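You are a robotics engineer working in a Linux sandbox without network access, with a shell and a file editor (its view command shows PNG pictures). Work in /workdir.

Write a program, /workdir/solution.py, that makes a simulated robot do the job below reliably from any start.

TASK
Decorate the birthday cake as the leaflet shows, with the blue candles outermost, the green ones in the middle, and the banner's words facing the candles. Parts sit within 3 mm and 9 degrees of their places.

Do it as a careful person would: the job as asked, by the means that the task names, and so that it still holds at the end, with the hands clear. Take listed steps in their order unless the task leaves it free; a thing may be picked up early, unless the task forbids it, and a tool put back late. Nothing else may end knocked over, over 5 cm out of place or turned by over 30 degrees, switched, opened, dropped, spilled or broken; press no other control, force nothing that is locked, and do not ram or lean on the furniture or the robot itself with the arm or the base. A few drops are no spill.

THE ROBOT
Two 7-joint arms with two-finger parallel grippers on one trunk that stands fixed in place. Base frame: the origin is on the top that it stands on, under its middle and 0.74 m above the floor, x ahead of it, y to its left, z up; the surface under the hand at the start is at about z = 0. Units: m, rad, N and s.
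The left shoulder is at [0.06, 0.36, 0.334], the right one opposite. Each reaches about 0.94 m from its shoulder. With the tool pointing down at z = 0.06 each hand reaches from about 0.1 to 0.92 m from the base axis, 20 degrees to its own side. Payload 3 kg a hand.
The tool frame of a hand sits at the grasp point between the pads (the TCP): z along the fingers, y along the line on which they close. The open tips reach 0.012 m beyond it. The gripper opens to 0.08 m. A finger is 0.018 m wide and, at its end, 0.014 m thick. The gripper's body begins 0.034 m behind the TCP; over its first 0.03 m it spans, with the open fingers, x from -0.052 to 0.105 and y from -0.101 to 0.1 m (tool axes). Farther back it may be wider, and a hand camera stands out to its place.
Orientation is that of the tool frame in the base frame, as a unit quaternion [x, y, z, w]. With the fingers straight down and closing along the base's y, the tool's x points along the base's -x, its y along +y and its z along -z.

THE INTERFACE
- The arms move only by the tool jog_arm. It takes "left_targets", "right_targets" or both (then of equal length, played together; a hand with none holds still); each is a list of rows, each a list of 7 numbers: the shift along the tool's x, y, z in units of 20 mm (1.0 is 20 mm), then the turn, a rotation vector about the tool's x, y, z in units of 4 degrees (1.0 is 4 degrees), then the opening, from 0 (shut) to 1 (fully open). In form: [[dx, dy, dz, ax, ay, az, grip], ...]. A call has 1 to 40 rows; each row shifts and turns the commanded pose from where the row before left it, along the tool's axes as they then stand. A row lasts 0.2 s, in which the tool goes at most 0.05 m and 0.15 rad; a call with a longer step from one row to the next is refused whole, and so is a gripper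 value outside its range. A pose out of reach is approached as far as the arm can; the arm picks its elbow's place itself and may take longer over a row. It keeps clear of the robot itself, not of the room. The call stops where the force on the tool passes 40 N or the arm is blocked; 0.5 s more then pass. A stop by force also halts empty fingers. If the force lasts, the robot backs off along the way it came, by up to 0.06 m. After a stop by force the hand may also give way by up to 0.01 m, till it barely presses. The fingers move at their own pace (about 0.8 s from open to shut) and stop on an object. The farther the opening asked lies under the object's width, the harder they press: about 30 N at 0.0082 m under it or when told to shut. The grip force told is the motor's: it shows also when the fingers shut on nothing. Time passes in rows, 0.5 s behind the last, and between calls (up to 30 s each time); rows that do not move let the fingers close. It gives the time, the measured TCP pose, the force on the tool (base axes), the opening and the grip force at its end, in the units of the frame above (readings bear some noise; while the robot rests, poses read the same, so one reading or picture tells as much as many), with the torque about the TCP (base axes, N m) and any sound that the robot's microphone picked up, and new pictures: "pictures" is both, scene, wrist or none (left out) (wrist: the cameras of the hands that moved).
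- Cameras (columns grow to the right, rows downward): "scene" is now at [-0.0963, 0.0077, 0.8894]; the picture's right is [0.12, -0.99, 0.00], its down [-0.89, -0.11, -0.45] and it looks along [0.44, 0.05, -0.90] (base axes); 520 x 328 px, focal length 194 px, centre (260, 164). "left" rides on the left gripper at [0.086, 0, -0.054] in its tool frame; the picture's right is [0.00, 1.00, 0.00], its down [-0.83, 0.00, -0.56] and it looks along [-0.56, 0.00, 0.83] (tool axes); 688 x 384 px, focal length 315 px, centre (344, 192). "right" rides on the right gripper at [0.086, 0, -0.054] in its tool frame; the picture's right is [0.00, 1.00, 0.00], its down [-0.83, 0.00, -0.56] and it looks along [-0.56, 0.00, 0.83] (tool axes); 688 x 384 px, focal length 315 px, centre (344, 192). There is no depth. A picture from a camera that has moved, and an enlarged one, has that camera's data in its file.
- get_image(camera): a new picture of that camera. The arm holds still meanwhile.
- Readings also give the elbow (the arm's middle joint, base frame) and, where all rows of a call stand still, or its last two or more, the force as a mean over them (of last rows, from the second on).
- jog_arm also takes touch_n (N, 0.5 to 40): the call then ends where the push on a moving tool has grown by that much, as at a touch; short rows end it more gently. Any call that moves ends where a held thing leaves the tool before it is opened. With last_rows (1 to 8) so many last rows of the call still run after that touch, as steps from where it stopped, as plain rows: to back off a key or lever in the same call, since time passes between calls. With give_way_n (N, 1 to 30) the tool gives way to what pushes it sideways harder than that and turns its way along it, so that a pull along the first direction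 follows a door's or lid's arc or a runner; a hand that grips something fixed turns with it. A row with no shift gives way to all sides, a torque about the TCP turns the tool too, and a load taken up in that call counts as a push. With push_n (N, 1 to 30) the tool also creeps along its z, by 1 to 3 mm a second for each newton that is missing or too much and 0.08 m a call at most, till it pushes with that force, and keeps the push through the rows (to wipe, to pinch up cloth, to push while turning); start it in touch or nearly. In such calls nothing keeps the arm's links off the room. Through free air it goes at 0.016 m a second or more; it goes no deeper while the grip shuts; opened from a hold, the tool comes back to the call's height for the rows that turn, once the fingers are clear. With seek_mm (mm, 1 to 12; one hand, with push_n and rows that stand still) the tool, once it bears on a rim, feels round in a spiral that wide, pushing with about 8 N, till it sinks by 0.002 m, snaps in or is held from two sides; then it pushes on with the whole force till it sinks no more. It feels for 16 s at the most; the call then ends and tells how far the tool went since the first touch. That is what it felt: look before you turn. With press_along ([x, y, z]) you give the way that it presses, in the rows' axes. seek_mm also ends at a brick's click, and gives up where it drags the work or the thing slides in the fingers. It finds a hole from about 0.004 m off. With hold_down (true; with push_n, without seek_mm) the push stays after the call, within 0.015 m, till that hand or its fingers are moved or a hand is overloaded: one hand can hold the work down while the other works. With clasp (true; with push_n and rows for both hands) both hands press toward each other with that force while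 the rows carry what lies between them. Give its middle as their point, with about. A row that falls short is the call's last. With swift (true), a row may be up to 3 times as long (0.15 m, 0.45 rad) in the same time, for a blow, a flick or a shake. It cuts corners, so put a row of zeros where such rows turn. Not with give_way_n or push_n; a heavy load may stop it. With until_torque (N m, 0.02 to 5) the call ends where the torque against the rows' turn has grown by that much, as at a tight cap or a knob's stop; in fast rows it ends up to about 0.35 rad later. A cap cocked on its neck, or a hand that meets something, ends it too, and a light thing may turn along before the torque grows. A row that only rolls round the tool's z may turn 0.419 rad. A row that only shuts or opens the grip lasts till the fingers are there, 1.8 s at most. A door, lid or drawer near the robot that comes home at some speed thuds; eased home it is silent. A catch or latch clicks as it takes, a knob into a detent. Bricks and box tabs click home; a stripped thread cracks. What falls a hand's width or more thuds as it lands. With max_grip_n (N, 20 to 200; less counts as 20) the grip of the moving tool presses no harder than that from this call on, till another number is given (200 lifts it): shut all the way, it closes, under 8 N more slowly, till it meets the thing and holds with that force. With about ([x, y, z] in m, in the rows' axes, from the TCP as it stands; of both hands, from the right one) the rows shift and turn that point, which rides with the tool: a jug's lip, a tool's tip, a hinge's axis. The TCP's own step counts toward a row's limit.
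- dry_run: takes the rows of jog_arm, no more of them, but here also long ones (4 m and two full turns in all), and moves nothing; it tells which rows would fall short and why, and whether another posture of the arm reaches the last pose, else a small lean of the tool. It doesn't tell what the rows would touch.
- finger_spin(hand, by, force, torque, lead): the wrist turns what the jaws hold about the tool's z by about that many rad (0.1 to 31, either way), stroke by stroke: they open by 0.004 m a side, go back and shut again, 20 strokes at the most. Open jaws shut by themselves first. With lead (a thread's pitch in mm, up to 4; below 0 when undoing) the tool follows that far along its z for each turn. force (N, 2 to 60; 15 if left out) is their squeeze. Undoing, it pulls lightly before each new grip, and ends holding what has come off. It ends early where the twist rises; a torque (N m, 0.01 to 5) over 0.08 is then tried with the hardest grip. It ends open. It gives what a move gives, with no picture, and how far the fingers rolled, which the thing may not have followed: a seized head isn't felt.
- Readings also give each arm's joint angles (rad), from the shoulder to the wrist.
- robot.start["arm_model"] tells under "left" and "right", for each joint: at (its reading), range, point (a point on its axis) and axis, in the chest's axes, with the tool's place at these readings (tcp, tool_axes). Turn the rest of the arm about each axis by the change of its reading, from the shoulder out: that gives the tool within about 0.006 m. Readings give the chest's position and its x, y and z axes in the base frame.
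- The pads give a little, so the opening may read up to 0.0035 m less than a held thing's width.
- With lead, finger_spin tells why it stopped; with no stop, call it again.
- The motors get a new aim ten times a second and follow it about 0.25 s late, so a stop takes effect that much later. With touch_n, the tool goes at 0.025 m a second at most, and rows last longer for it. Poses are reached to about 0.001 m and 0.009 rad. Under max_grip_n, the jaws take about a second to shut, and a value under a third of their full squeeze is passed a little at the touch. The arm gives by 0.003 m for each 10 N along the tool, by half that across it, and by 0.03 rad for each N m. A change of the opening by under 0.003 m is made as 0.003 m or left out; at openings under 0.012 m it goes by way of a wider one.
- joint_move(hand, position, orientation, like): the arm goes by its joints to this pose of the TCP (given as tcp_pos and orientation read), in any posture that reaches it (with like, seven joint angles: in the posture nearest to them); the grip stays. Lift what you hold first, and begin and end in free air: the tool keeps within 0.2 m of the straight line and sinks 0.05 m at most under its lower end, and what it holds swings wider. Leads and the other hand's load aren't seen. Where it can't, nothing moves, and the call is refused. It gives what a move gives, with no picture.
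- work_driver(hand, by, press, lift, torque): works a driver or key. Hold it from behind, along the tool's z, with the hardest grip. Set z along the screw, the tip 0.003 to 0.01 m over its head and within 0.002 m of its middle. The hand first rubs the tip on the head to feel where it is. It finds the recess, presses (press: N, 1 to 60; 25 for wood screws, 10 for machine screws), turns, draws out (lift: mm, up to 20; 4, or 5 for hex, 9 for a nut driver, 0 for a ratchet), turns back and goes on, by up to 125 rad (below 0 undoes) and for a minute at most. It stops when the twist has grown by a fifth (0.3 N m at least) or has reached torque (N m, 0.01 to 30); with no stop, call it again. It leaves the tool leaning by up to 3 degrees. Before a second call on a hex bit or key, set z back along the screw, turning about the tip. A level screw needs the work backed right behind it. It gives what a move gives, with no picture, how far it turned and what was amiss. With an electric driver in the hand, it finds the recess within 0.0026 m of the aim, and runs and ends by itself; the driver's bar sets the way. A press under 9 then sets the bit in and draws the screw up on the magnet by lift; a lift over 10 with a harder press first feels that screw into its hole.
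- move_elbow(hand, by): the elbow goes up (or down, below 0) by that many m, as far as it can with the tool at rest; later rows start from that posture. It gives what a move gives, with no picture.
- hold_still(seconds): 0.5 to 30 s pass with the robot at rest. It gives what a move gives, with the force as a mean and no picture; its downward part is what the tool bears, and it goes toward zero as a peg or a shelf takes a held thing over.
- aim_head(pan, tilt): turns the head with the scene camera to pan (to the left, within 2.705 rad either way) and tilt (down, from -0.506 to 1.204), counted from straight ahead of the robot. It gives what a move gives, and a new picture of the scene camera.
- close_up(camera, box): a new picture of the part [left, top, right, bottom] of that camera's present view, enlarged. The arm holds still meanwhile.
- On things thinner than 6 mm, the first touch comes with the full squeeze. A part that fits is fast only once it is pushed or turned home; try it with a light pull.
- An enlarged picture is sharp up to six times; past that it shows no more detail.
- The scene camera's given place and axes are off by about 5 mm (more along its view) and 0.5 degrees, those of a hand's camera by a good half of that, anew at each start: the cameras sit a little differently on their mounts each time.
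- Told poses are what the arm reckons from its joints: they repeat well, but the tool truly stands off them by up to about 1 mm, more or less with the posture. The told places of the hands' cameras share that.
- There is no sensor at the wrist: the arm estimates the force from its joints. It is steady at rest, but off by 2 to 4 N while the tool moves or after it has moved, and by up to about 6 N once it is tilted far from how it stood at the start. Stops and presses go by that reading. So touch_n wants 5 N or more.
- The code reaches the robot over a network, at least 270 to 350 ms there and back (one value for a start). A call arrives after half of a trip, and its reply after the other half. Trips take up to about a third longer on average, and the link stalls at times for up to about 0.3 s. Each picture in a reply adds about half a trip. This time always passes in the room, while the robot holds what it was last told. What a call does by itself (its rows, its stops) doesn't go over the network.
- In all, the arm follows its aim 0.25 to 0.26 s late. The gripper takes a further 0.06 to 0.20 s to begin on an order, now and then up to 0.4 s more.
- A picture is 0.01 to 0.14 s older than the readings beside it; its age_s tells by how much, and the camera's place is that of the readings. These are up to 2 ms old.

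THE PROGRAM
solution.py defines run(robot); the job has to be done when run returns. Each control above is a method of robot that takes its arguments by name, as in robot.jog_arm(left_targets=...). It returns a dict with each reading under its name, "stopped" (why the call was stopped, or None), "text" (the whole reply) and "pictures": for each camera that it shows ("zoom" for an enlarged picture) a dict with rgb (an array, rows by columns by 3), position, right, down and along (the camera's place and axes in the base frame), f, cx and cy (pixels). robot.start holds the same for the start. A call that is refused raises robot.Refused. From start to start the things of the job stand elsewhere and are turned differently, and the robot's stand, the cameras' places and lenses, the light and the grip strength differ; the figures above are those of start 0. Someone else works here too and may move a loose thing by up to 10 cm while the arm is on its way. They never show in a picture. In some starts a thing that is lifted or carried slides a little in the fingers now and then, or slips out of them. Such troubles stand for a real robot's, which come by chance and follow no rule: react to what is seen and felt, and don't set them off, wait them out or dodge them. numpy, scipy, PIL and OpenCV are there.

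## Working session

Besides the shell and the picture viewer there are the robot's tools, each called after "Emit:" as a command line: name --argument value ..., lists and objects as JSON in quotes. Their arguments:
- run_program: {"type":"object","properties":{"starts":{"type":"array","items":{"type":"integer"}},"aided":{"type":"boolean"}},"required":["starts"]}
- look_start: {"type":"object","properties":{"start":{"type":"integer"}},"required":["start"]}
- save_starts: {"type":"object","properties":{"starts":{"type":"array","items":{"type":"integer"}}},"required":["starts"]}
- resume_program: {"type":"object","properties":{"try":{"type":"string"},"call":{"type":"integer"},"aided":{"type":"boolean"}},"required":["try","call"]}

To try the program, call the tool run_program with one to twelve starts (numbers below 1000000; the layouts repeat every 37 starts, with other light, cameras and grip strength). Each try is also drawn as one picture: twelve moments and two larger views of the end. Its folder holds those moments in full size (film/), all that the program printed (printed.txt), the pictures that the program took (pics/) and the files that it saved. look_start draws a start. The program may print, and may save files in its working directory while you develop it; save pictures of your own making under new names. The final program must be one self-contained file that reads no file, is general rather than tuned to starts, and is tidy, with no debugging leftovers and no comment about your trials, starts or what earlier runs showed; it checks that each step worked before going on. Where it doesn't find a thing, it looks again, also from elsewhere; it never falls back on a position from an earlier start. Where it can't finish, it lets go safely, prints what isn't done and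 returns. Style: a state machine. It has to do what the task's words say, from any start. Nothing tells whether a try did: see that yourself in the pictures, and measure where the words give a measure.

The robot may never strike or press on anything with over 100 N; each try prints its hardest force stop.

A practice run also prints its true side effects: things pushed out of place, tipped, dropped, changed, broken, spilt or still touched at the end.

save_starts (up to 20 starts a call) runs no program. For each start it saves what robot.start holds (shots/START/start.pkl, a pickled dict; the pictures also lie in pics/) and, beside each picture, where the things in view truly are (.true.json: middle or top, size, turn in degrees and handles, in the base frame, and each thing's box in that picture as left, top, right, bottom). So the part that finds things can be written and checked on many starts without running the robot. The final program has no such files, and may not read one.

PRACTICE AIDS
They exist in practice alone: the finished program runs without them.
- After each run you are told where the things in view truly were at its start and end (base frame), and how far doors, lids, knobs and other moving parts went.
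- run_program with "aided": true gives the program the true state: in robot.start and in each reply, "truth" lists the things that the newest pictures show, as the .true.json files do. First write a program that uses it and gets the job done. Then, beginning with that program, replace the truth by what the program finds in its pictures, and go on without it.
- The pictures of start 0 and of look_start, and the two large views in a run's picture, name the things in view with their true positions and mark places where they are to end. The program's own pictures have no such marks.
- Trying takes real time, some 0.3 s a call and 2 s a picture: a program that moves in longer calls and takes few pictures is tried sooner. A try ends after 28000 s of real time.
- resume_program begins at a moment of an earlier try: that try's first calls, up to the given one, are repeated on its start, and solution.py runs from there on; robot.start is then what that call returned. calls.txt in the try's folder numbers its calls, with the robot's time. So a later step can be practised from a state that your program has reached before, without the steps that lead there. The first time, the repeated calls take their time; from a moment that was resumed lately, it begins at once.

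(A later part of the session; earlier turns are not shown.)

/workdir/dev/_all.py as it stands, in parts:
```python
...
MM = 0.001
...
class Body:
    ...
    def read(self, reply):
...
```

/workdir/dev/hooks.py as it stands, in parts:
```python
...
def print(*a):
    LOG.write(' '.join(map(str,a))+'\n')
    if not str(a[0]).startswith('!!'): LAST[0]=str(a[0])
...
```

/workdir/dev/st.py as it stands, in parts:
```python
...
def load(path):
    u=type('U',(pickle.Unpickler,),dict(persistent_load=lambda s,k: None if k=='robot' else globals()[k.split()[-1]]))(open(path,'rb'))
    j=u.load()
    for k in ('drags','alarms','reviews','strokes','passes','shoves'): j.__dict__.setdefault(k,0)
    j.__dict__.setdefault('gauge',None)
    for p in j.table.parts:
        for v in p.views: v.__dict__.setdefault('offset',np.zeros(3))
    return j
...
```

View /workdir/v/a.png

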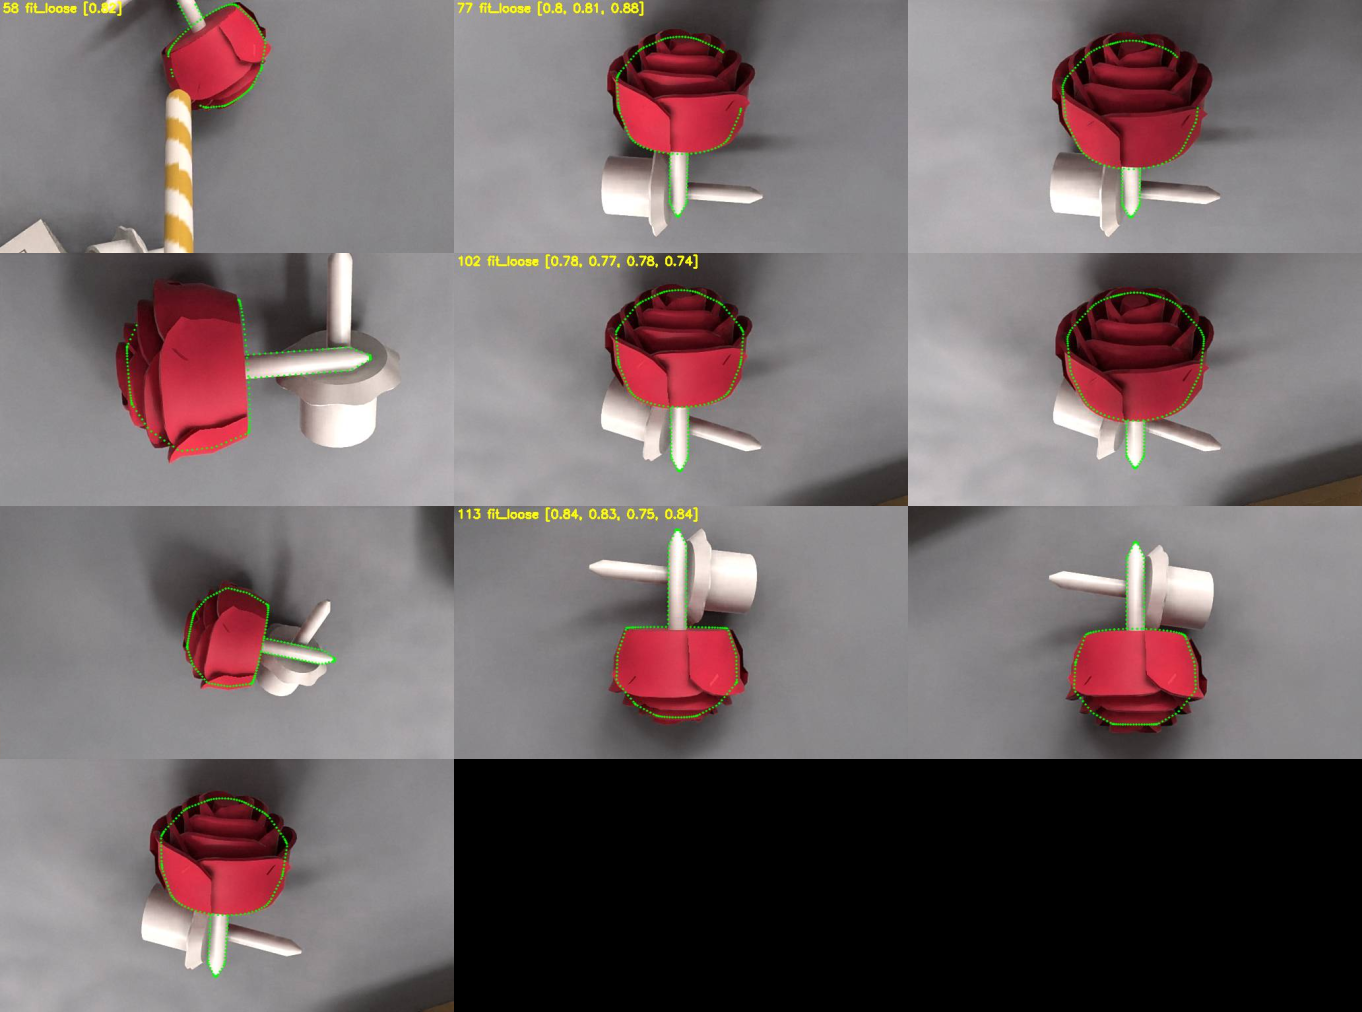

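```bash
cd /workdir; show(){ awk -v a=$2 -v b=$3 '/^== /{split($3,x,"="); c=x[2]} c>=a && c<=b {print substr($0,1,170)}' runs/026_start$1/log.txt | grep -av "move \|stay wood\|refit_board"; }; show 27 20 60 | head -70; echo ------; show 25 150 172 | grep -av "== recover\|== choose\|== plan" | head -50
```

```text
== choose call=28 t=17 real=228 cpu=39 pics=21 seat=None
== search call=28 t=17 real=228 cpu=39 pics=21 seat=the red rose at (0, -14) mm
  fit#18 fit_loose candle holder q=0.79 sup=[0.79] seen=[120] strain=1.7 d=[0. 0. 0.] rot=0.0 at=[496.3 154.2  13.1] tilt=111.2
  fit#19 fit_loose candle holder q=0.48 sup=[0.48] seen=[77] strain=2.7 d=[0. 0. 0.] rot=0.0 at=[568.  200.5  12.5] tilt=107.4
  fit#20 fit_loose candle holder q=0.41 sup=[0.41] seen=[104] strain=1.9 d=[0. 0. 0.] rot=0.0 at=[557.9 176.6  13.3] tilt=112.3
  fit#21 fit_loose candle holder q=0.43 sup=[0.43] seen=[105] strain=1.6 d=[0. 0. 0.] rot=0.0 at=[554.4  87.4   7.6] tilt=67.7
== choose call=34 t=61 real=295 cpu=51 pics=26 seat=the red rose at (0, -14) mm
== search call=34 t=61 real=295 cpu=51 pics=26 seat=the red rose at (0, -14) mm
no camera gets a view
!! TROUBLE
== recover call=34 t=61 real=295 cpu=51 pics=26 seat=the red rose at (0, -14) mm
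== choose call=34 t=61 real=295 cpu=51 pics=26 seat=the red rose at (0, -14) mm
== search call=34 t=61 real=295 cpu=51 pics=26 seat=the red rose at (0, -14) mm
no camera gets a view
!! TROUBLE
== recover call=34 t=61 real=295 cpu=51 pics=26 seat=the red rose at (0, -14) mm
== choose call=34 t=61 real=295 cpu=51 pics=26 seat=the red rose at (0, -14) mm
== plan call=34 t=61 real=302 cpu=54 pics=26 seat=the red rose at (0, -14) mm
no hand gets at the rose
!! TROUBLE
== recover call=34 t=61 real=344 cpu=79 pics=26 seat=the red rose at (0, -14) mm
== survey call=34 t=61 real=344 cpu=79 pics=26 seat=the red rose at (0, -14) mm
  fit#22 fit_cake hole q=0.97 sup=[0.97] seen=[187] strain=1.2 d=[0. 0. 0.] rot=0.0 at=[ 383.  -114.1   86. ] tilt=0.0
  fit#24 other_board board q=0.95 sup=[0.94, 0.94, 0.96] seen=[391, 751, 735] strain=2.6 d=[0. 0. 0.] rot=0.0 at=[381.6 198.6  14.9] tilt=0.0
  fit#25 fit_loose rose q=0.79 sup=[0.79] seen=[108] strain=0.9 d=[0. 0. 0.] rot=0.0 at=[499.1 325.2  19.7] tilt=137.8
  fit#26 fit_loose candle holder q=0.91 sup=[0.91] seen=[121] strain=0.5 d=[0. 0. 0.] rot=0.0 at=[416.  327.9  12.7] tilt=108.7
== choose call=43 t=112 real=410 cpu=91 pics=32 seat=the red rose at (0, -14) mm
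== plan call=43 t=112 real=415 cpu=95 pics=32 seat=the red rose at (0, -14) mm
== approach call=43 t=112 real=416 cpu=96 pics=32 seat=the red rose at (0, -14) mm
  reach right w=4 lean=158 cost=3.6 at=[400.3 379.   31.5] z=[-0.03, 0.34, -0.94]
    [46] jog right n=1 d=[0. 0. 0.] g=16.0 open=15.4 F=[0.7 0.  0.9] 
  fit#28 measure_part rose q=0.79 sup=[0.84, 0.74] seen=[91, 111] strain=0.8 d=[ 1.5 -0.5 -0.1] rot=0.7 at=[401.2 387.4  19.8] tilt=137.3
    [49] jog right n=2 d=[18.  -3.3 46.3] g=16.0 open=15.4 F=[ 0.9 -0.7  0.7] 
  fit#29 measure_part rose q=0.79 sup=[0.86, 0.84, 0.69] seen=[98, 103, 107] strain=2.7 d=[-1.8 -1.5  1.4] rot=9.9 at=[399.4 385.9  21.2] tilt=147.0
== plan call=50 t=137 real=442 cpu=97 pics=35 seat=the red rose at (0, -14) mm
== approach call=50 t=137 real=442 cpu=97 pics=35 seat=the red rose at (0, -14) mm
  reach left w=4 lean=180 cost=3.8 at=[399.4 378.4  32.8] z=[0.0, 0.54, -0.84]
    [54] jog left n=1 d=[0. 0. 0.] g=16.0 open=15.9 F=[-0.7  1.6  0.8] 
  fit#31 measure_part rose q=0.79 sup=[0.84, 0.72, 0.81] seen=[110, 107, 103] strain=1.3 d=[-0.2 -0.7  0.4] rot=0.6 at=[399.1 386.4  20.8] tilt=146.5
    [57] jog left n=2 d=[-27.9  -0.5  42.3] g=16.0 open=15.9 F=[-0.8 -0.4  1.3] 
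  fit#32 measure_part rose q=0.80 sup=[0.84, 0.86, 0.7, 0.81] seen=[110, 111, 107, 103] strain=1.5 d=[0.  0.9 0.4] rot=1.2 at=[399.2 387.3  20.8] tilt=145.2
    [59] jog left n=11 d=[ 0.3 -0.3 51.1] g=16.0 open=15.9 F=[-0.7  0.8  1. ] 
    [60] jog left n=1 d=[0. 0. 0.] g=0.0 open=3.0 F=[-0.8  0.7  0.7] 
    [61] jog left n=8 d=[ 45.7   0.1 -65.6] g=0.0 open=3.0 F=[-0.6  1.  -1. ] 
------
== carry call=159 t=331 real=866 cpu=125 pics=67 seat=the red rose at (34, 8) mm
  fit#52 measure_held rose q=0.93 sup=[0.93] seen=[81] strain=1.2 d=[ 1.5 -0.6  0.4] rot=0.0 at=[ 431.6 -168.3  219. ] tilt=82.9
== hand_over call=160 t=331 real=868 cpu=125 pics=68 seat=the red rose at (34, 8) mm
    [161] jog left n=1 d=[0. 0. 0.] g=16.0 open=16.0 F=[-1.4 -0.7 -0.4] 
  fit#53 measure_held rose q=0.63 sup=[0.38, 0.93] seen=[98, 81] strain=1.0 d=[-0.2  0.8  0.2] rot=2.0 at=[505.  189.7 186.1] tilt=95.0
    [168] jog left n=3 d=[ 2.6  0.9 43.7] g=16.0 open=16.0 F=[-0.8 -1.3  1. ] 
  fit#54 measure_held rose q=0.62 sup=[0.33, 0.96] seen=[94, 78] strain=1.6 d=[ 0.1 -1.2  1.9] rot=6.1 at=[505.1 188.6 188.1] tilt=100.7
  fit#55 measure_held rose q=0.86 sup=[0.83, 0.89] seen=[90, 76] strain=2.7 d=[ 0.6 -4.8  2. ] rot=34.0 at=[505.7 184.9 188.3] tilt=103.7
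the rose has slid in the fingers
!! TROUBLE
== hand_over call=170 t=348 real=915 cpu=129 pics=72 seat=the red rose at (34, 8) mm
    [171] jog left n=1 d=[0. 0. 0.] g=16.0 open=16.0 F=[-0.8 -1.3  0.8] 
  fit#56 measure_held rose q=0.90 sup=[0.88, 0.92] seen=[106, 74] strain=1.0 d=[ 0.6 -0.8  0.7] rot=0.0 at=[455.4 130.9 206.3] tilt=166.1
    [176] jog left n=3 d=[-0.2  1.8 45.2] g=16.0 open=16.0 F=[-0.4 -1.7 -0.6] 
  fit#57 measure_held rose q=0.88 sup=[0.85, 0.93] seen=[98, 72] strain=0.3 d=[ 0.  -0.2  0.1] rot=0.0 at=[455.5 130.7 206.4] tilt=165.8
    [179] jog left n=7 d=[ 0.1  0.4 30. ] g=16.0 open=16.0 F=[-1.5 -1.7 -0.4] 
    [180] jog left n=1 d=[0. 0. 0.] g=0.0 open=3.1 F=[-1.9 -1.5 -0.6] 
    [181] jog right n=1 d=[0. 0. 0.] g=38.0 open=37.7 F=[ 0.8 -1.6 -4.4] 
    [182] jog right n=4 d=[ -0.  -0. -50.] g=38.0 open=37.7 F=[ 0.7 -4.6 -4.5] 
```

```bash
cd /workdir; cat src/i_crew.py; cat dev/st.py
```

```text
# ---------------------------------------------------------------- the two arms at the table

GRIP_FORCE = 20
TOUCH_FORCE = 5
BUMP_FORCE = 9
# The room round its feet that the robot keeps its hands out of.
BASE_ROOMS = [(*MAST[:2], 0.13, 0.12)] + [(*shoulder[:2], 0.101, 0.15) for shoulder in SHOULDER.values()]


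@dataclass
class Load:
    """A part in a hand."""
    hand: str
    part: Part
    hold: Hold


class Crew(Body):
    """Moves the arms among the things on the table, and takes pictures with what is known to stand in the way."""

    def __init__(self, robot, table, rng):
        super().__init__(robot)
        self.table, self.rng = table, rng
        self.load = None

    def holds_part(self, hand):
        return self.load is not None and self.load.hand == hand

    def carried(self):
        """The held part, at its present pose."""
        self.load.part.pose = self.tool[self.load.hand] @ self.load.hold.tool.inverse()
        return self.load.part

    def note_grasp(self, pose):
        """Takes a measured pose of the held part as its place in the fingers."""
        self.load.hold = Hold(pose.inverse() @ self.tool[self.load.hand], self.load.hold.width, 0.0)
        self.carried()

    def check_load(self):
        if self.load and self.opening[self.load.hand] < max(self.load.hold.width - 5 * MM, MM):
            part, self.load = self.carried(), None
            raise Lost(part, "has slipped out of the fingers")

    def jog(self, hand, *targets, **options):
        stopped = super().jog(hand, *targets, **options)
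        self.check_load()
        return stopped

    def joint_move(self, hand, q, splits=3):
        try:
            return super().joint_move(hand, q, splits)
        finally:
            self.check_load()

    def load_balls(self, hand):
        if not self.holds_part(hand):
            return NO_BALLS
        return moved_balls(self.load.hold.tool.inverse(), self.load.part.shape.balls)

    def fixed_space(self, without=()):
        space = self.table.space([*without, self.load.part] if self.load else without)
        return replace(space, drums=space.drums + BASE_ROOMS, refused=self.refused[-3:])

    def space_beside(self, hand, stations=None, space=None):
        """The free space with this hand's arm in it, where it is or at the stations."""
        space = space or self.fixed_space()
        for q in [self.q[hand]] if stations is None else stations:
            space = space.with_arm(hand, q, self.opening[hand], self.load_balls(hand))
        return space

    def try_travel(self, hand, goal):
        """Goes to the posture if there is a way past the other arm as it stands. Returns its success."""
        spaces = self.fixed_space(), self.space_beside(OTHER[hand], space=open_space())
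        route = find_route(spaces, hand, self.q[hand], goal, self.opening[hand], self.load_balls(hand), self.rng)
        return route and all(self.joint_move(hand, piece) for q in route for piece in pieces(hand, self.q[hand], q))

    def travel(self, hand, stations):
        """Goes to the first of the postures; the other arm first makes way for all of them."""
        other = OTHER[hand]
        for attempt in range(4):
            if attempt:
                self.make_way(other, [self.q[hand], *stations])
            if attempt == 3:
                self.make_way(hand)
            space = self.space_beside(other, space=open_space())
            gap = space.gaps(hand, stations, self.opening[hand], self.load_balls(hand))[:2].min()
            if gap > (0.0 if attempt else 0.03) and self.try_travel(hand, stations[0]):
                return
        raise Trouble(f"the {hand} arm finds no way")

    def make_way(self, hand, stations=None):
        """Takes the arm up and out to its own side, clear of the other arm at the stations."""
        count, side = 300, SIDE[hand]
        spots = self.rng.uniform((0.15, 0.2, 0.4), (0.55, 0.7, 0.65), (count, 3))
        tools = Pose(spots * (1, side, 1), rotation(self.rng.normal(size=(count, 3)) * (0.3, 0.3, 0.8)) @ TOOL_DOWN)
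        space = self.space_beside(OTHER[hand], stations)
        cost = 4 * norm(spots - (0.4, 0.55, 0.5))
        search = partial(postures, space, hand, [tools], self.opening[hand], cost, self.q[hand], most=3)
        return any(self.try_travel(hand, posture.q[0]) for posture in search(least=0.035) or search(least=0.015))

    def steer(self, hand, *targets, **options):
        """Like jog, but allows for how far the tool stands off its commanded pose."""
        offset = self.tool[hand].inverse() @ self.aim[hand]
        return self.jog(hand, *(target @ offset for target in targets), **options)

    def arm_screens(self, hand, q):
        return [Thing(hand_shape(round(self.opening[hand], 3)), tool_pose(hand, q)),
                Balls(with_radius(arm_balls(hand, q), ARM_BALLS[:, 4]))]

    def shoot(self, hand, points=None, margin=0.008):
        """A picture, or a close-up of the points."""
        view = self.picture(hand) if points is None else self.close_up(hand, points, margin)
        if self.load:
            self.carried()
        fingers = Thing(hand_shape(round(self.opening[hand], 3), 6), self.tool[hand])
        view.in_way = [fingers, *self.arm_screens(OTHER[hand], self.q[OTHER[hand]])]
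        view.screens = self.table.screens()
        view.doubt = 0.3 * MM + 0.004 * (view.pose.p[2] if points is None else norm(np.mean(points, 0) - view.pose.p))
        return view

    def eyes_round(self, target, distances, elevations, count=900):
        """Random places for a camera round the target."""
        rise, distance = self.rng.uniform(*elevations, count)[:, None] * DEG, self.rng.uniform(*distances, count)
        directions = np.cos(rise) * heading(self.rng.uniform(-np.pi, np.pi, count)) + np.sin(rise) * UP
        return target + distance[:, None] * directions

    def lookouts(self, hand, space, points, eyes, screens, cost=0.0, most=4):
        """Postures from which the hand's camera has the points in sight."""
        tools = view_poses(points.mean(0), eyes, self.rng)
        local = (tools @ CAMERA_MOUNT).to_local(points)
        framed = (np.abs(local[..., :2] / local[..., 2:] + (0, 0.13)) < (0.95, 0.42)).all(-1)
        hidden = 1 - np.mean(framed.T & [in_sight(screens, eyes, point, 1.5 * MM) for point in points], axis=0)
        cost = np.where(hidden < 0.5, cost + 6 * hidden, np.inf)
        sides = (np.arctan2(*(eyes - points.mean(0))[:, :2].T) / (40 * DEG) + 5).astype(int)
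        return postures(space, hand, [tools], self.opening[hand], cost, self.q[hand], sides, 0.025, most)

    def look_at(self, points, eyes, cost=0.0, without=()):
        """Brings whichever free hand does it best to one of the eyes, and returns that hand."""
        space, screens = self.fixed_space(), self.table.screens(without)
        found = [(posture, hand) for hand in HANDS if not self.holds_part(hand)
                 for posture in self.lookouts(hand, space, points, eyes, screens, cost, 2)]
        for posture, hand in sorted(found, key=lambda pair: pair[0].cost):
            try:
                self.travel(hand, posture.q)
            except Trouble as trouble:
                print(trouble)
                continue
            other = OTHER[hand]
            if not in_sight(self.arm_screens(other, self.q[other]), points, self.camera(hand).p, 0.02).all():
                self.make_way(other)
            return hand
        raise Trouble("no camera gets a view")


class Gauge:
    """Views of a seat from the working hand's camera and from the free hand's, which is moved about for it."""

    def __init__(self, crew, seat, reach):
        self.crew, self.seat, self.reach, self.observer = crew, seat, reach, OTHER[reach.hand]
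        self.marks, self.found = crew.table.marks(seat), []
        self.latest = {}  # the last view of each camera, from which the next one takes its offset

    @property
    def mouths(self):
        return mouths_of(self.marks)

    def move_observer(self, tool, part, others):
        """To where the seat shows beside the working hand at this tool pose, from another side than the others."""
        crew, reach, mouths, is_hole = self.crew, self.reach, self.mouths, not self.seat.on
        points = np.concatenate([mouths + rise * UP for rise in (0.002, 0.008, 0.018 if is_hole else -0.006)])
        screens = crew.table.screens([part, *self.marks]) + crew.arm_screens(reach.hand, reach.q[2])[1:]
        screens.append(Thing(hand_shape(round(crew.opening[reach.hand], 3)), tool))
        eyes = crew.eyes_round(mouths.mean(0), (0.15, 0.42), (17, 58) if is_hole else (8, 45), 2000)
        sights = mouths.mean(0) - eyes
        cost = 5 * np.max([dot(unit(sights), unit(mouths.mean(0) - other)) ** 2 for other in others], axis=0)
        cost += 4 * norm(sights) + 2 * (unit(sights)[:, 2] + (0.5 if is_hole else 0.35)) ** 2
        cost += 8 * ~in_sight(screens, eyes, points[0], 2.5 * MM)
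        space = crew.space_beside(reach.hand, reach.q[1:])
        self.latest.pop(self.observer, None)
        for attempt in range(2):
            if attempt:
                crew.make_way(self.observer, reach.q[1:])
            for posture in crew.lookouts(self.observer, space, points, eyes, screens, cost, 4):
                if crew.try_travel(self.observer, posture.q[0]):
                    return
        raise Trouble(f"the {self.observer} camera gets no view of the seat")

    def view(self, hand, points):
        view, earlier = self.crew.shoot(hand, points), self.latest.get(hand)
        if earlier and earlier.offset.any():
            view.shift(earlier.offset, 0.4 * MM)
        self.latest[hand] = view
        return view

    def register(self, views):
        """Finds the seat's marks, and shifts the views till they agree on them. Tells which show which mark."""
        shown = []
        for mark in self.marks:
            shift, tilt = (0.3 * MM, 0.4 * DEG) if mark in self.found else (2.5 * MM, 1.5 * DEG)
            turns = [tilt * mark.pose.x, tilt * mark.pose.y] if self.seat.on else []
            freedom = Freedom(mouths_of([mark])[0], [shift * EX, shift * EY, 0.4 * shift * UP], turns)
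            clear = [view.without(mark, self.crew.table.base_of(self.seat)) for view in views]
            fit = fit_pose(mark.shape, mark.pose, freedom, clear, self.crew.rng, 2500)
            shown.append(fit.borne_out(18 if self.seat.on else 6.5))
            if shown[-1].any():
                mark.pose = fit.pose
                self.found.append(mark)
            for view, pixels in compress(zip(views, fit.shifts), shown[-1]):
                view.shift(-view.pose.R[:, :2] @ pixels / view.scale_at(mark.middle), 0.08 * MM)
        for view in views:
            if not view.offset.any():
                view.doubt = 2 * MM
        return np.array(shown)

    def spread(self, views, shown):
        """The sine of the widest angle between views that show a mark, for the mark that is worst off."""
        sights = unit(np.array([view.pose.p for view in views]) - self.mouths.mean(0))
        sines = norm(np.cross(sights[:, None], sights))
        return min(sines[np.ix_(good, good)].max(initial=0) for good in shown)
exec(open('/workdir/dev/lib.py').read())
View.__getstate__=lambda s:s.__dict__
def load(path):
    u=type('U',(pickle.Unpickler,),dict(persistent_load=lambda s,k: None if k=='robot' else globals()[k.split()[-1]]))(open(path,'rb'))
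    j=u.load()
    for k in ('drags','alarms','reviews','strokes','passes','shoves'): j.__dict__.setdefault(k,0)
    j.__dict__.setdefault('gauge',None)
    for p in j.table.parts:
        for v in p.views: v.__dict__.setdefault('offset',np.zeros(3))
    return j
def why(space,hand,tools,opening,stations=None):
    st=stations or stations_of(tools)
    for i in range(len(st[0].p)):
        S=[s[[i]] for s in st]; hc=[round(space.hand_clearance(s,opening)[0]/MM,1) for s in S]; best=None
        for tw in TWISTS:
            q=np.array([joints_for(hand,s,tw)[0] for s in S]); jr=np.nan_to_num(joint_room(q),nan=-9)
            ac=space.arm_gaps(hand,np.nan_to_num(q),opening).min(0)
            sc=min(jr.min()-JOINT_ROOM,(ac.min()-.005)*5)
            if best is None or sc>best[0]: best=(sc,round(tw/DEG),jr.round(2).tolist(),(ac/MM).round().tolist(),q[jr.argmin()].round(1).tolist())
        print(hand,i,hc,best[1:])
```

```bash
cd /workdir; ls runs/026_start26/states | head -60 | tr '\n' ' '; echo; ls runs/026_start21/states | head -30 | tr '\n' ' '; grep -n "class Lost" -A6 src/*.py; grep -n "class Trouble" -A3 src/*.py; cat > /tmp/t1.py <<'E'
exec(open('/workdir/dev/st.py').read())
import glob
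for f in sorted(glob.glob('/workdir/runs/026_start26/states/*.pkl'))[:9]:
    j=load(f)
    print(f.split('/')[-1],[(p.kind.name[:8],(p.middle/MM).round().astype(int).tolist()) for p in j.table.loose_parts])
E
python /tmp/t1.py
```

```text
0028_choose.pkl 0033_choose.pkl 0083_choose.pkl 0130_choose.pkl 0138_choose.pkl 0138_trouble.pkl 0178_choose.pkl 0194_choose.pkl 0194_trouble.pkl 0203_trouble.pkl 0211_choose.pkl 0221_choose.pkl 0221_trouble.pkl 0242_choose.pkl 0255_choose.pkl 0255_trouble.pkl 0293_choose.pkl 0327_choose.pkl 0356_choose.pkl 0395_choose.pkl 0429_choose.pkl 0455_choose.pkl 0504_choose.pkl 0555_choose.pkl 0564_choose.pkl 0564_trouble.pkl 0567_choose.pkl 0611_choose.pkl 0628_choose.pkl 0677_choose.pkl 0690_choose.pkl 0699_choose.pkl 0699_trouble.pkl 0731_choose.pkl 0750_choose.pkl 0795_choose.pkl 0827_choose.pkl 0860_choose.pkl 0893_choose.pkl 0927_choose.pkl 0956_choose.pkl 0995_choose.pkl 
0025_choose.pkl 0040_choose.pkl 0040_trouble.pkl 0096_trouble.pkl 0147_trouble.pkl 0173_choose.pkl 0184_choose.pkl 0184_trouble.pkl 0193_choose.pkl 0193_trouble.pkl 0197_trouble.pkl 0204_choose.pkl 0268_choose.pkl 0316_choose.pkl 0362_choose.pkl 0389_choose.pkl 0420_choose.pkl 0458_choose.pkl 0488_choose.pkl 0522_choose.pkl 0558_choose.pkl 0589_choose.pkl 0637_choose.pkl 0681_choose.pkl 0694_choose.pkl 0709_choose.pkl 0741_choose.pkl 0751_choose.pkl 0751_trouble.pkl 0765_choose.pkl src/a_geom.py:29:class Lost(Exception):
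src/a_geom.py-30-    """A part is not where it was thought to be."""
src/a_geom.py-31-
src/a_geom.py-32-    def __init__(self, part, what):
src/a_geom.py-33-        super().__init__(f"the {part.kind.name} {what}")
src/a_geom.py-34-        self.part = part
src/a_geom.py-35-
src/a_geom.py:25:class Trouble(Exception):
src/a_geom.py-26-    """A step did not work; the state machine decides how to go on."""
src/a_geom.py-27-
src/a_geom.py-28-
0028_choose.pkl [('rose', [429, 276, 21]), ('rose', [198, 21, 20]), ('candle h', [195, 231, 13]), ('candle h', [135, 156, 13]), ('candle h', [101, 207, 13]), ('candle h', [88, 72, 8])]
0033_choose.pkl [('rose', [429, 276, 21]), ('rose', [198, 21, 20]), ('candle h', [195, 231, 13]), ('candle h', [135, 156, 13]), ('candle h', [101, 207, 13]), ('candle h', [88, 72, 8]), ('rose', [473, 60, 11]), ('candle h', [476, 127, 8]), ('candle h', [522, 101, 8])]
0083_choose.pkl [('rose', [198, 21, 20]), ('candle h', [195, 231, 13]), ('candle h', [135, 156, 13]), ('candle h', [101, 207, 13]), ('candle h', [88, 72, 8]), ('rose', [473, 60, 11]), ('candle h', [476, 127, 8]), ('candle h', [522, 101, 8])]
0130_choose.pkl [('candle h', [195, 231, 13]), ('candle h', [135, 156, 13]), ('candle h', [101, 207, 13]), ('candle h', [88, 72, 8]), ('rose', [473, 60, 11]), ('candle h', [476, 127, 8]), ('candle h', [522, 101, 8])]
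0138_choose.pkl [('candle h', [195, 231, 13]), ('candle h', [135, 156, 13]), ('candle h', [101, 207, 13]), ('candle h', [88, 72, 8]), ('rose', [475, 61, 13]), ('candle h', [476, 127, 8]), ('candle h', [522, 101, 8])]
0138_trouble.pkl [('candle h', [195, 231, 13]), ('candle h', [135, 156, 13]), ('candle h', [101, 207, 13]), ('candle h', [88, 72, 8]), ('rose', [475, 61, 13]), ('candle h', [476, 127, 8]), ('candle h', [522, 101, 8])]
0178_choose.pkl [('candle h', [195, 231, 13]), ('candle h', [135, 156, 13]), ('candle h', [101, 207, 13]), ('candle h', [88, 72, 8]), ('candle h', [476, 127, 8]), ('candle h', [522, 101, 8]), ('rose', [475, 150, 10])]
0194_choose.pkl [('candle h', [195, 231, 13]), ('candle h', [135, 156, 13]), ('candle h', [101, 207, 13]), ('candle h', [88, 72, 8]), ('candle h', [476, 127, 8]), ('candle h', [522, 101, 8]), ('rose', [473, 148, 15])]
0194_trouble.pkl [('candle h', [195, 231, 13]), ('candle h', [135, 156, 13]), ('candle h', [101, 207, 13]), ('candle h', [88, 72, 8]), ('candle h', [476, 127, 8]), ('candle h', [522, 101, 8]), ('rose', [473, 148, 15])]
```

```bash
cd /workdir; cat src/h_plan.py
```

```text
# ---------------------------------------------------------------- choosing holds

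STANDOFF = 0.05  # behind a hold, along the tool
RISE = 0.05  # of the entry over the standoff
LIFT = 0.08
HOVER = 5 * MM  # of a part over its seat
PASS_COST = 3.0


@dataclass
class Reach:
    """A way for a hand to come to a part or its seat, with the postures at entry, standoff, hold and lift."""
    hand: str
    hold: Hold
    tool: Pose
    q: np.ndarray
    cost: float


def stations_of(tool):
    standoff = tool.shifted(-STANDOFF * tool.z)
    return [standoff.shifted(RISE * UP), standoff, tool, tool.shifted(LIFT * UP)]


def reaches(space, hand, poses, holds, costs, near, most):
    """The best reach for each of the holds on a part that may count as being at any of the poses."""
    found = []
    for opening in {hold.opening for hold in holds}:
        which, spin = grid([i for i, hold in enumerate(holds) if hold.opening == opening], np.arange(len(poses.p)))
        tools = poses[spin] @ join([hold.tool for hold in holds])[which]
        cost = np.broadcast_to(costs, (len(poses.p), len(holds)))[spin, which]
        found += [Reach(hand, holds[which[p.index]], tools[p.index], p.q, p.cost)
                  for p in postures(space, hand, stations_of(tools), opening, cost, near, which, most=most)]
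    return sorted(found, key=lambda reach: reach.cost)


def pinches(space, hand, part, near, rng, count=700):
    """Reaches that nip a lying part from above, whichever way it lies: good enough to drag it."""
    points, centre = part.pose.to_world(part.shape.balls[:, :3]), part.pose.at(*part.shape.centroid)
    found = []
    for width in (0.024, 0.036, 0.05, 0.07):
        opening = Hold(Pose(), width, 0.0).opening
        yaw, lean, roll, along, across = rng.uniform(-1, 1, (5, count)) * [[np.pi], [0.9], [0.12], [0.006], [0.5]]
        axes = turn(UP, yaw) @ turn(EY, lean) @ turn(EX, roll) @ TOOL_DOWN
        across *= width - 0.02
        tools = Pose(centre, axes) @ Pose(np.stack([along, across, np.full(count, -PAD_MIDDLE)], -1))
        lowest = tools.to_world(hand_points(opening))[..., 2].min(-1)
        tools = tools.shifted((points[:, 2].min() + 2 * MM - lowest)[:, None] * UP)
        local, core = tools.to_local(points), tools.to_local(centre[None])[:, 0]
        play = np.min([hand_distance(local + back * UP, opening).min(-1) for back in (0, 0.012, 0.025)], axis=0)
        fits = (play > 2.5 * MM) & (np.abs(core[:, 0]) < 6 * MM) & (core[:, 2] < 11 * MM)
        for shut in np.arange(0.01, opening, 0.02):
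            fits &= space.hand_clearance(tools, shut) > 0
        cost = 2 * np.abs(tools.y @ part.pose.z) + lean ** 2 + 40 * np.abs(across) + 100 * np.abs(core[:, 0])
        stations = [*stations_of(tools)[:3], stations_of(tools)[1]]
        for p in postures(space, hand, stations, opening, np.where(fits, cost, np.inf), near, most=1):
            found.append(Reach(hand, Hold(part.pose.inverse() @ tools[p.index], width, 0.0, False),
                               tools[p.index], p.q, p.cost))
    return found


def cramping(space, spots):
    """How much stands in the way of a hand that comes down on the spots."""
    rings = np.concatenate([radius * heading(circle(12)) + rise * UP
                            for radius, rise in ((0.025, 0.015), (0.045, 0.025), (0.07, 0.045), (0.11, 0.05))])
    to_shoulder = np.min([norm((spots - shoulder)[:, :2]) for shoulder in SHOULDER.values()], axis=0)
    return 12 * (space.distance(spots[:, None] + rings) < 0.012).mean(-1) + 20 * np.maximum(0.27 - to_shoulder, 0)


def rake_stroke(table, space, hand, load, part, rng, count=4000):
    """Postures and tool poses with which a held stick sweeps a part into the open, or None."""
    centre = part.pose.at(*part.shape.centroid)
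    bearing, slope, spin = rng.uniform(-np.pi, np.pi, (3, count))
    lean, lead, push = rng.uniform((0, 0.012, 0.035), (1.1, 0.04, 0.08), (count, 3)).T[..., None]
    way, axis = heading(bearing), np.cos(lean) * UP + np.sin(lean) * heading(slope)
    spot = np.array([*centre[:2], part.corners[:, 2].min()])
    tips = spot - lead * way + 0.01 * UP - 0.005 * axis / np.cos(lean)
    start = Pose(tips, swing(UP, axis) @ turn(UP, spin)) @ load.hold.tool
    stroke = [start.shifted(share * (lead + push) * way) for share in (0, 0.25, 0.5, 0.75, 1)]
    path = [start.shifted(LIFT * UP), *stroke, stroke[-1].shifted(0.035 * UP)]
    cost = sum(cramping(space, spot + share * push * way) for share in (0.4, 1))
    cost += np.abs(dot(axis, way)) - lean[:, 0] + 30 * lead[:, 0]
    stick = moved_balls(load.hold.tool.inverse(), load.part.shape.balls)[::2, :3]
    for tools, touched in zip(path, [[]] * 2 + [[part]] * 5):
        live = np.nonzero(np.isfinite(cost))[0]
        gaps = table.space([load.part, *touched]).distance(tools[live].to_world(stick)).min(-1, initial=1)
        cost[live[gaps < 1.5 * MM]] = np.inf
    for posture in postures(space, hand, path, load.hold.opening, cost, least=3 * MM, most=1):
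        return posture.q, [tools[posture.index] for tools in stroke]
    return None


def seating_cost(kind, hold):
    """Upright holds are better, and so are those from which the hand's camera sees past the part to its seat."""
    view = View(hold.tool @ CAMERA_MOUNT, FOCAL_LENGTH, PICTURE_SIZE / 2)
    points = np.concatenate([kind.tips, kind.tips - 0.012 * UP])
    fingers = Thing(hand_shape(round(hold.width, 3), 6), hold.tool)
    seen = view.contains(view.project(points), 15) & ~fingers.hides(points, view.pose.p, MM)
    steep = np.clip((32 * DEG - angle_between(view.pose.p, UP)) / (10 * DEG), 0, 1)
    return hold.cost + 0.3 * angle_between(hold.tool.z, -UP) ** 2 + max(steep, 2 - 2 * seen.mean())


def seat_reaches(table, space, hand, seat, holds, finely):
    """The best reach for each of the holds. A fine search tries more turns, and letting go a little higher."""
    kind, marks = seat.kind, table.marks(seat)
    spins, shares = grid(circle(kind.turns * (3 if finely and kind.is_round else 1)), (0, 0.1, 0.2) if finely else (0,))
    poses = table.seat_pose(seat, marks) @ Pose(R=turn(UP, spins))
    hovering = poses.shifted((seat.sink + HOVER) * UP)[:, None] @ join([hold.tool for hold in holds])
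    eyes = (hovering @ CAMERA_MOUNT).p.reshape(-1, 3)
    screens = table.screens(marks + table.spare_parts(kind, seat.colour))
    seen = np.mean([in_sight(screens, eyes, mouth + 3 * MM * UP, 2 * MM) for mouth in mouths_of(marks)], axis=0)
    whims = 0.25 * seat.failures * (1 + np.cos(spins + table.rng.uniform(-np.pi, np.pi)))
    costs = [seating_cost(kind, hold) for hold in holds] + 1.5 * (1 - seen).reshape(-1, len(holds))
    if not seat.on:
        costs += 10 * np.maximum(SIDE[hand] * hovering.z[..., 1] - 0.45, 0)  # this side is the other camera's
    poses = poses.shifted((kind.drop + shares[:, None] * seat.sink) * UP)
    return reaches(space, hand, poses, holds, costs + (whims + 7 * shares)[:, None], None, len(holds))


def can_pass(kind, first, second):
    """A rough test whether two hands find room on the part with these holds."""
    others = kind.spins @ second.tool
    apart = norm(others.at(0, 0, PAD_MIDDLE) - first.tool.at(0, 0, PAD_MIDDLE)) > 0.02
    return (apart & (angle_between(others.z, first.tool.z) > 85 * DEG)).any()


def onward_costs(table, space, seat):
    """For each hand and hold, what it costs to seat the part from there, with up to three passes."""
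    kind, holds = seat.kind, seat.kind.holds
    costs = {hand: np.full(len(holds), np.inf) for hand in HANDS}
    for hand in HANDS:
        found = seat_reaches(table, space, hand, seat, holds, False)
        if seat.failures or len(found) < len(holds) / 4:
            found = seat_reaches(table, space, hand, seat, holds, True)
        for reach in found:
            costs[hand][holds.index(reach.hold)] = reach.cost
    passes = np.array([[PASS_COST + a.cost if can_pass(kind, a, b) else np.inf for b in holds] for a in holds])
    for _ in range(3):
        costs = {hand: np.minimum(costs[hand], (passes + costs[OTHER[hand]]).min(1)) for hand in HANDS}
    return costs


def pass_stations(tool):
    return [tool.shifted(-back * tool.z) for back in (0.075, 0.03, 0)]


def pass_plans(space, giver, held, part, onward, rng, count=5000):
    """Yields ways to pass the part on: the giver's reach and the taker's, the best first."""
    taker, kind = OTHER[giver], part.kind
    which, spin = grid(np.nonzero(np.isfinite(onward))[0], np.arange(kind.turns))
    if not len(which):
        return
    takes = held.tool.inverse() @ kind.spins[spin] @ join([hold.tool for hold in kind.holds])[which]
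    gaps = np.zeros(len(which))
    for opening in {hold.opening for hold in kind.holds}:
        alike = np.array([kind.holds[i].opening == opening for i in which])
        if alike.any():
            gaps[alike] = hand_gaps(takes[alike], opening, held.opening)
    pair_costs = np.where(gaps > 1.5 * MM, onward[which] + 1.5 * np.maximum(1 - gaps / 0.005, 0), np.inf)
    pair_costs += np.maximum(angle_between(takes.z, -UP) - 60 * DEG, 0)
    if np.isinf(pair_costs.min()):
        return
    chances = np.exp(pair_costs.min() - pair_costs)
    pair = rng.choice(len(which), count, p=chances / chances.sum())
    across = unit(-SIDE[giver] * EY + 0.35 * rng.normal(size=(count, 3)))
    axes = turn(across, rng.uniform(-np.pi, np.pi, count)) @ swing(unit(UP - takes.z[pair]), across)
    gives = Pose(rng.uniform((0.25, -0.2, 0.18), (0.55, 0.2, 0.4), (count, 3)), axes)
    tools = gives @ takes[pair]
    sights = [unit(gives.p - pose.at(*CAMERA_MOUNT.p)) for pose in (gives, tools)]
    costs = pair_costs[pair] + least_strain(taker, tools) + 3 * gives.p[:, 2] + dot(*sights) ** 2
    costs[space.distance(gives.p) < 0.06] = np.inf
    backs = gives.shifted(-STANDOFF * gives.z)
    for give in postures(space, giver, [gives, backs], held.opening, costs, least=0.02, most=40):
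        hold, tool = kind.holds[which[pair[give.index]]], tools[[give.index]]
        stations = pass_stations(tool)
        if sweep_clearance(space, stations, hold.opening)[0] < 0.02:
            continue
        shared = space.with_arm(giver, give.q[0], held.opening)
        for take in postures(shared, taker, stations, hold.opening):
            yield (Reach(giver, held, gives[give.index], give.q, give.cost),
                   Reach(taker, hold, tool[0], take.q, onward[which[pair[give.index]]]))


def hand_gaps(tools, opening, other_opening):
    """Between a hand that comes to the tool poses and another hand at the origin."""
    gaps = np.zeros(len(tools.p))
    facing = tools.z[:, 2] < 0.1
    tools = tools[facing]
    gaps[facing] = np.min([np.minimum(hand_distance(at.to_world(hand_points(opening)), other_opening).min(-1),
                                      hand_distance(at.to_local(hand_points(other_opening)), opening).min(-1))
                           for at in (tools, tools.shifted(-0.015 * tools.z))], axis=0)
    return gaps
```

```bash
cd /workdir; show(){ awk -v a=$2 -v b=$3 '/^== /{split($3,x,"="); c=x[2]} c>=a && c<=b {print substr($0,1,170)}' runs/026_start$1/log.txt | grep -av "move \|stay wood\|refit_board"; }; show 21 20 205 | grep -av "== recover\|== plan\|TROUBLE\|n=1 d=\[0. 0. 0.\]" | grep -a "rose\|==\|stopped\|moved" | cut -c1-150 | head -70
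```

```text
== choose call=25 t=17 real=195 cpu=31 pics=18 seat=None
== approach call=25 t=17 real=226 cpu=38 pics=18 seat=the red rose at (0, -14) mm
  fit#16 measure_part rose q=0.89 sup=[0.88, 0.89] seen=[93, 100] strain=1.7 d=[-1.3 -3.1  0.7] rot=0.1 at=[328.5 161.7  52. ] tilt=171.9
  fit#17 measure_part rose q=0.81 sup=[0.82, 0.81, 0.82] seen=[28, 27, 61] strain=1.9 d=[ 1.5 -2.4  5.7] rot=3.7 at=[327.6 156.1  26.9] tilt=172.4
== approach call=31 t=64 real=256 cpu=40 pics=21 seat=the red rose at (0, -14) mm
    [38] jog left n=11 d=[ 0.5  0.1 50.3] g=16.0 open=15.8 F=[1.3 1.3 3.2] stopped in row 9 (left hand): the force on the tool changed by as much as w
the left hand did not get hold of the rose
== choose call=40 t=77 real=275 cpu=40 pics=24 seat=the red rose at (0, -14) mm
== approach call=40 t=77 real=290 cpu=45 pics=24 seat=the red rose at (0, -14) mm
  fit#20 measure_part rose q=0.78 sup=[0.85, 0.73] seen=[100, 126] strain=0.9 d=[-0.6 -1.3 -0.1] rot=2.0 at=[478.9 161.1  20.1] tilt=140.5
  fit#21 measure_part rose q=0.80 sup=[0.82, 0.86, 0.73] seen=[98, 91, 125] strain=1.0 d=[0.5 0.1 0.3] rot=2.6 at=[479.4 161.2  20.4] tilt=143.0
== carry call=51 t=101 real=327 cpu=46 pics=27 seat=the red rose at (0, -14) mm
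== hand_over call=52 t=101 real=329 cpu=47 pics=28 seat=the red rose at (0, -14) mm
  fit#22 measure_held rose q=0.93 sup=[0.96, 0.72] seen=[90, 17] strain=1.6 d=[-1.5 -0.1  1.8] rot=4.8 at=[515.8 175.5 232.2] tilt=73.9
  fit#23 measure_held rose q=0.92 sup=[0.93, 0.8] seen=[92, 7] strain=1.2 d=[ 0.  -0.5  1.6] rot=3.1 at=[515.7 175.2 233.8] tilt=70.6
== carry call=64 t=124 real=379 cpu=49 pics=32 seat=the red rose at (0, -14) mm
  fit#24 measure_held rose q=0.73 sup=[0.73] seen=[100] strain=1.1 d=[-0.7 -0.   0.4] rot=3.7 at=[514.5 174.8 234.1] tilt=68.3
== align call=65 t=124 real=382 cpu=50 pics=33 seat=the red rose at (0, -14) mm
  fit#29 measure_held rose q=0.66 sup=[0.7, 0.73, 0.4, 0.73, 0.77] seen=[93, 50, 91, 58, 112] strain=3.5 d=[ 0.  -1.2  0.3] rot=7.1 at=[315.6 -44.8 16
  fit#31 measure_held rose q=0.83 sup=[0.82, 0.84] seen=[83, 109] strain=2.3 d=[-0.9  1.5  0.3] rot=4.4 at=[313.2 -43.  113.5] tilt=2.9
  fit#33 measure_held rose q=0.82 sup=[0.85, 0.84, 0.76] seen=[82, 108, 58] strain=1.8 d=[-1.8 -0.6  0.1] rot=3.0 at=[312.1 -43.  113.2] tilt=3.9
  fit#35 measure_held rose q=0.84 sup=[0.83, 0.86, 0.75, 0.92] seen=[82, 108, 64, 68] strain=0.8 d=[-0.7 -0.  -0.2] rot=1.7 at=[311.4 -43.  113. ] til
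  fit#37 measure_held rose q=0.85 sup=[0.85, 0.87, 0.78, 0.91, 0.81] seen=[88, 107, 65, 68, 87] strain=0.6 d=[-0.2 -0.1  0.1] rot=0.0 at=[311.1 -43.  
the seat of the red rose at (0, -14) mm is not to be made out
== hand_over call=96 t=202 real=588 cpu=68 pics=45 seat=the red rose at (0, -14) mm
  fit#38 measure_held rose q=0.85 sup=[0.84, 0.87] seen=[92, 85] strain=0.7 d=[ 0.9 -0.  -0.3] rot=0.0 at=[ 483.2 -171.   219.7] tilt=51.2
  fit#39 measure_held rose q=0.88 sup=[0.89, 0.87] seen=[88, 82] strain=0.2 d=[-0.2  0.1 -0.1] rot=0.0 at=[ 483.1 -170.9  219.5] tilt=50.7
== carry call=110 t=230 real=651 cpu=71 pics=49 seat=the red rose at (0, -14) mm
  fit#40 measure_held rose q=0.77 sup=[0.77] seen=[89] strain=0.7 d=[ 0.4 -0.4  0.7] rot=0.0 at=[ 483.5 -171.4  220.1] tilt=50.6
== hand_over call=111 t=230 real=653 cpu=71 pics=50 seat=the red rose at (0, -14) mm
  fit#41 measure_held rose q=0.86 sup=[0.93, 0.78] seen=[90, 90] strain=0.8 d=[ 0.3 -0.1  1. ] rot=0.0 at=[472.2 -83.2 193.6] tilt=67.0
  fit#42 measure_held rose q=0.84 sup=[0.89, 0.78] seen=[92, 89] strain=0.3 d=[ 0.  -0.1 -0.2] rot=0.0 at=[472.2 -83.3 193.5] tilt=67.3
== carry call=124 t=255 real=711 cpu=73 pics=54 seat=the red rose at (0, -14) mm
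  fit#43 measure_held rose q=0.79 sup=[0.79] seen=[94] strain=0.8 d=[-0.1  0.6 -0.7] rot=0.0 at=[473.  -82.6 192.7] tilt=67.6
== align call=125 t=255 real=713 cpu=74 pics=55 seat=the red rose at (0, -14) mm
the seat of the red rose at (0, -14) mm is not to be made out
== survey call=147 t=301 real=843 cpu=87 pics=62 seat=the red rose at (0, -14) mm
== carry call=155 t=318 real=905 cpu=94 pics=66 seat=the red rose at (0, -14) mm
  fit#51 measure_held rose q=0.86 sup=[0.86] seen=[89] strain=0.8 d=[-0.4 -0.2  1. ] rot=0.0 at=[344.3 321.5 484.4] tilt=27.3
== align call=156 t=318 real=916 cpu=95 pics=67 seat=the red rose at (0, -14) mm
  fit#53 measure_held rose q=0.86 sup=[0.78, 0.94] seen=[85, 85] strain=0.8 d=[ 0.3  0.4 -0.7] rot=0.0 at=[216.9 -38.  168. ] tilt=0.8
  fit#55 measure_held rose q=0.80 sup=[0.82, 0.79] seen=[87, 104] strain=0.9 d=[-0.3  0.5 -0.4] rot=1.6 at=[216.6 -37.5 112.6] tilt=0.1
== insert call=165 t=339 real=960 cpu=98 pics=73 seat=the red rose at (0, -14) mm
== check call=170 t=350 real=982 cpu=98 pics=73 seat=the red rose at (0, -14) mm
  fit#56 fit_seated rose q=0.87 sup=[0.92, 0.82] seen=[91, 93] strain=1.2 d=[-0.7  0.1 -0.3] rot=0.0 at=[216.1 -37.7  85.8] tilt=1.2
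the red rose at (0, -14) mm is in place
== choose call=173 t=353 real=988 cpu=98 pics=75 seat=the red rose at (0, -14) mm
== approach call=173 t=353 real=998 cpu=100 pics=75 seat=the red rose at (-34, 8) mm
    [182] jog left n=11 d=[ 0.7  0.2 50.2] g=16.0 open=15.5 F=[1.  0.2 2.8] stopped in row 9 (left hand): the force on the tool changed by as much as 
the left hand did not get hold of the rose
== choose call=184 t=376 real=1030 cpu=101 pics=78 seat=the red rose at (-34, 8) mm
== approach call=184 t=376 real=1051 cpu=106 pics=78 seat=the red rose at (-34, 8) mm
    [191] jog left n=10 d=[-0.4  0.6 49.5] g=16.0 open=14.9 F=[ 1.9 -2.1  1.2] stopped in row 9 (left hand): the force on the tool changed by as much 
the left hand did not get hold of the rose
== choose call=193 t=392 real=1076 cpu=106 pics=81 seat=the red rose at (-34, 8) mm
== approach call=193 t=392 real=1182 cpu=132 pics=81 seat=the red rose at (-34, 8) mm
  fit#60 measure_part rose q=0.88 sup=[0.84, 0.92] seen=[40, 33] strain=1.6 d=[-0.3  3.6 -2.7] rot=1.4 at=[328.4 155.9  17.6] tilt=141.5
no hand gets at the rose
== survey call=197 t=421 real=1286 cpu=157 pics=83 seat=the red rose at (-34, 8) mm
== choose call=204 t=459 real=1340 cpu=163 pics=87 seat=the red rose at (-34, 8) mm
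== approach call=204 t=459 real=1346 cpu=169 pics=87 seat=the yellow post in the stand
```

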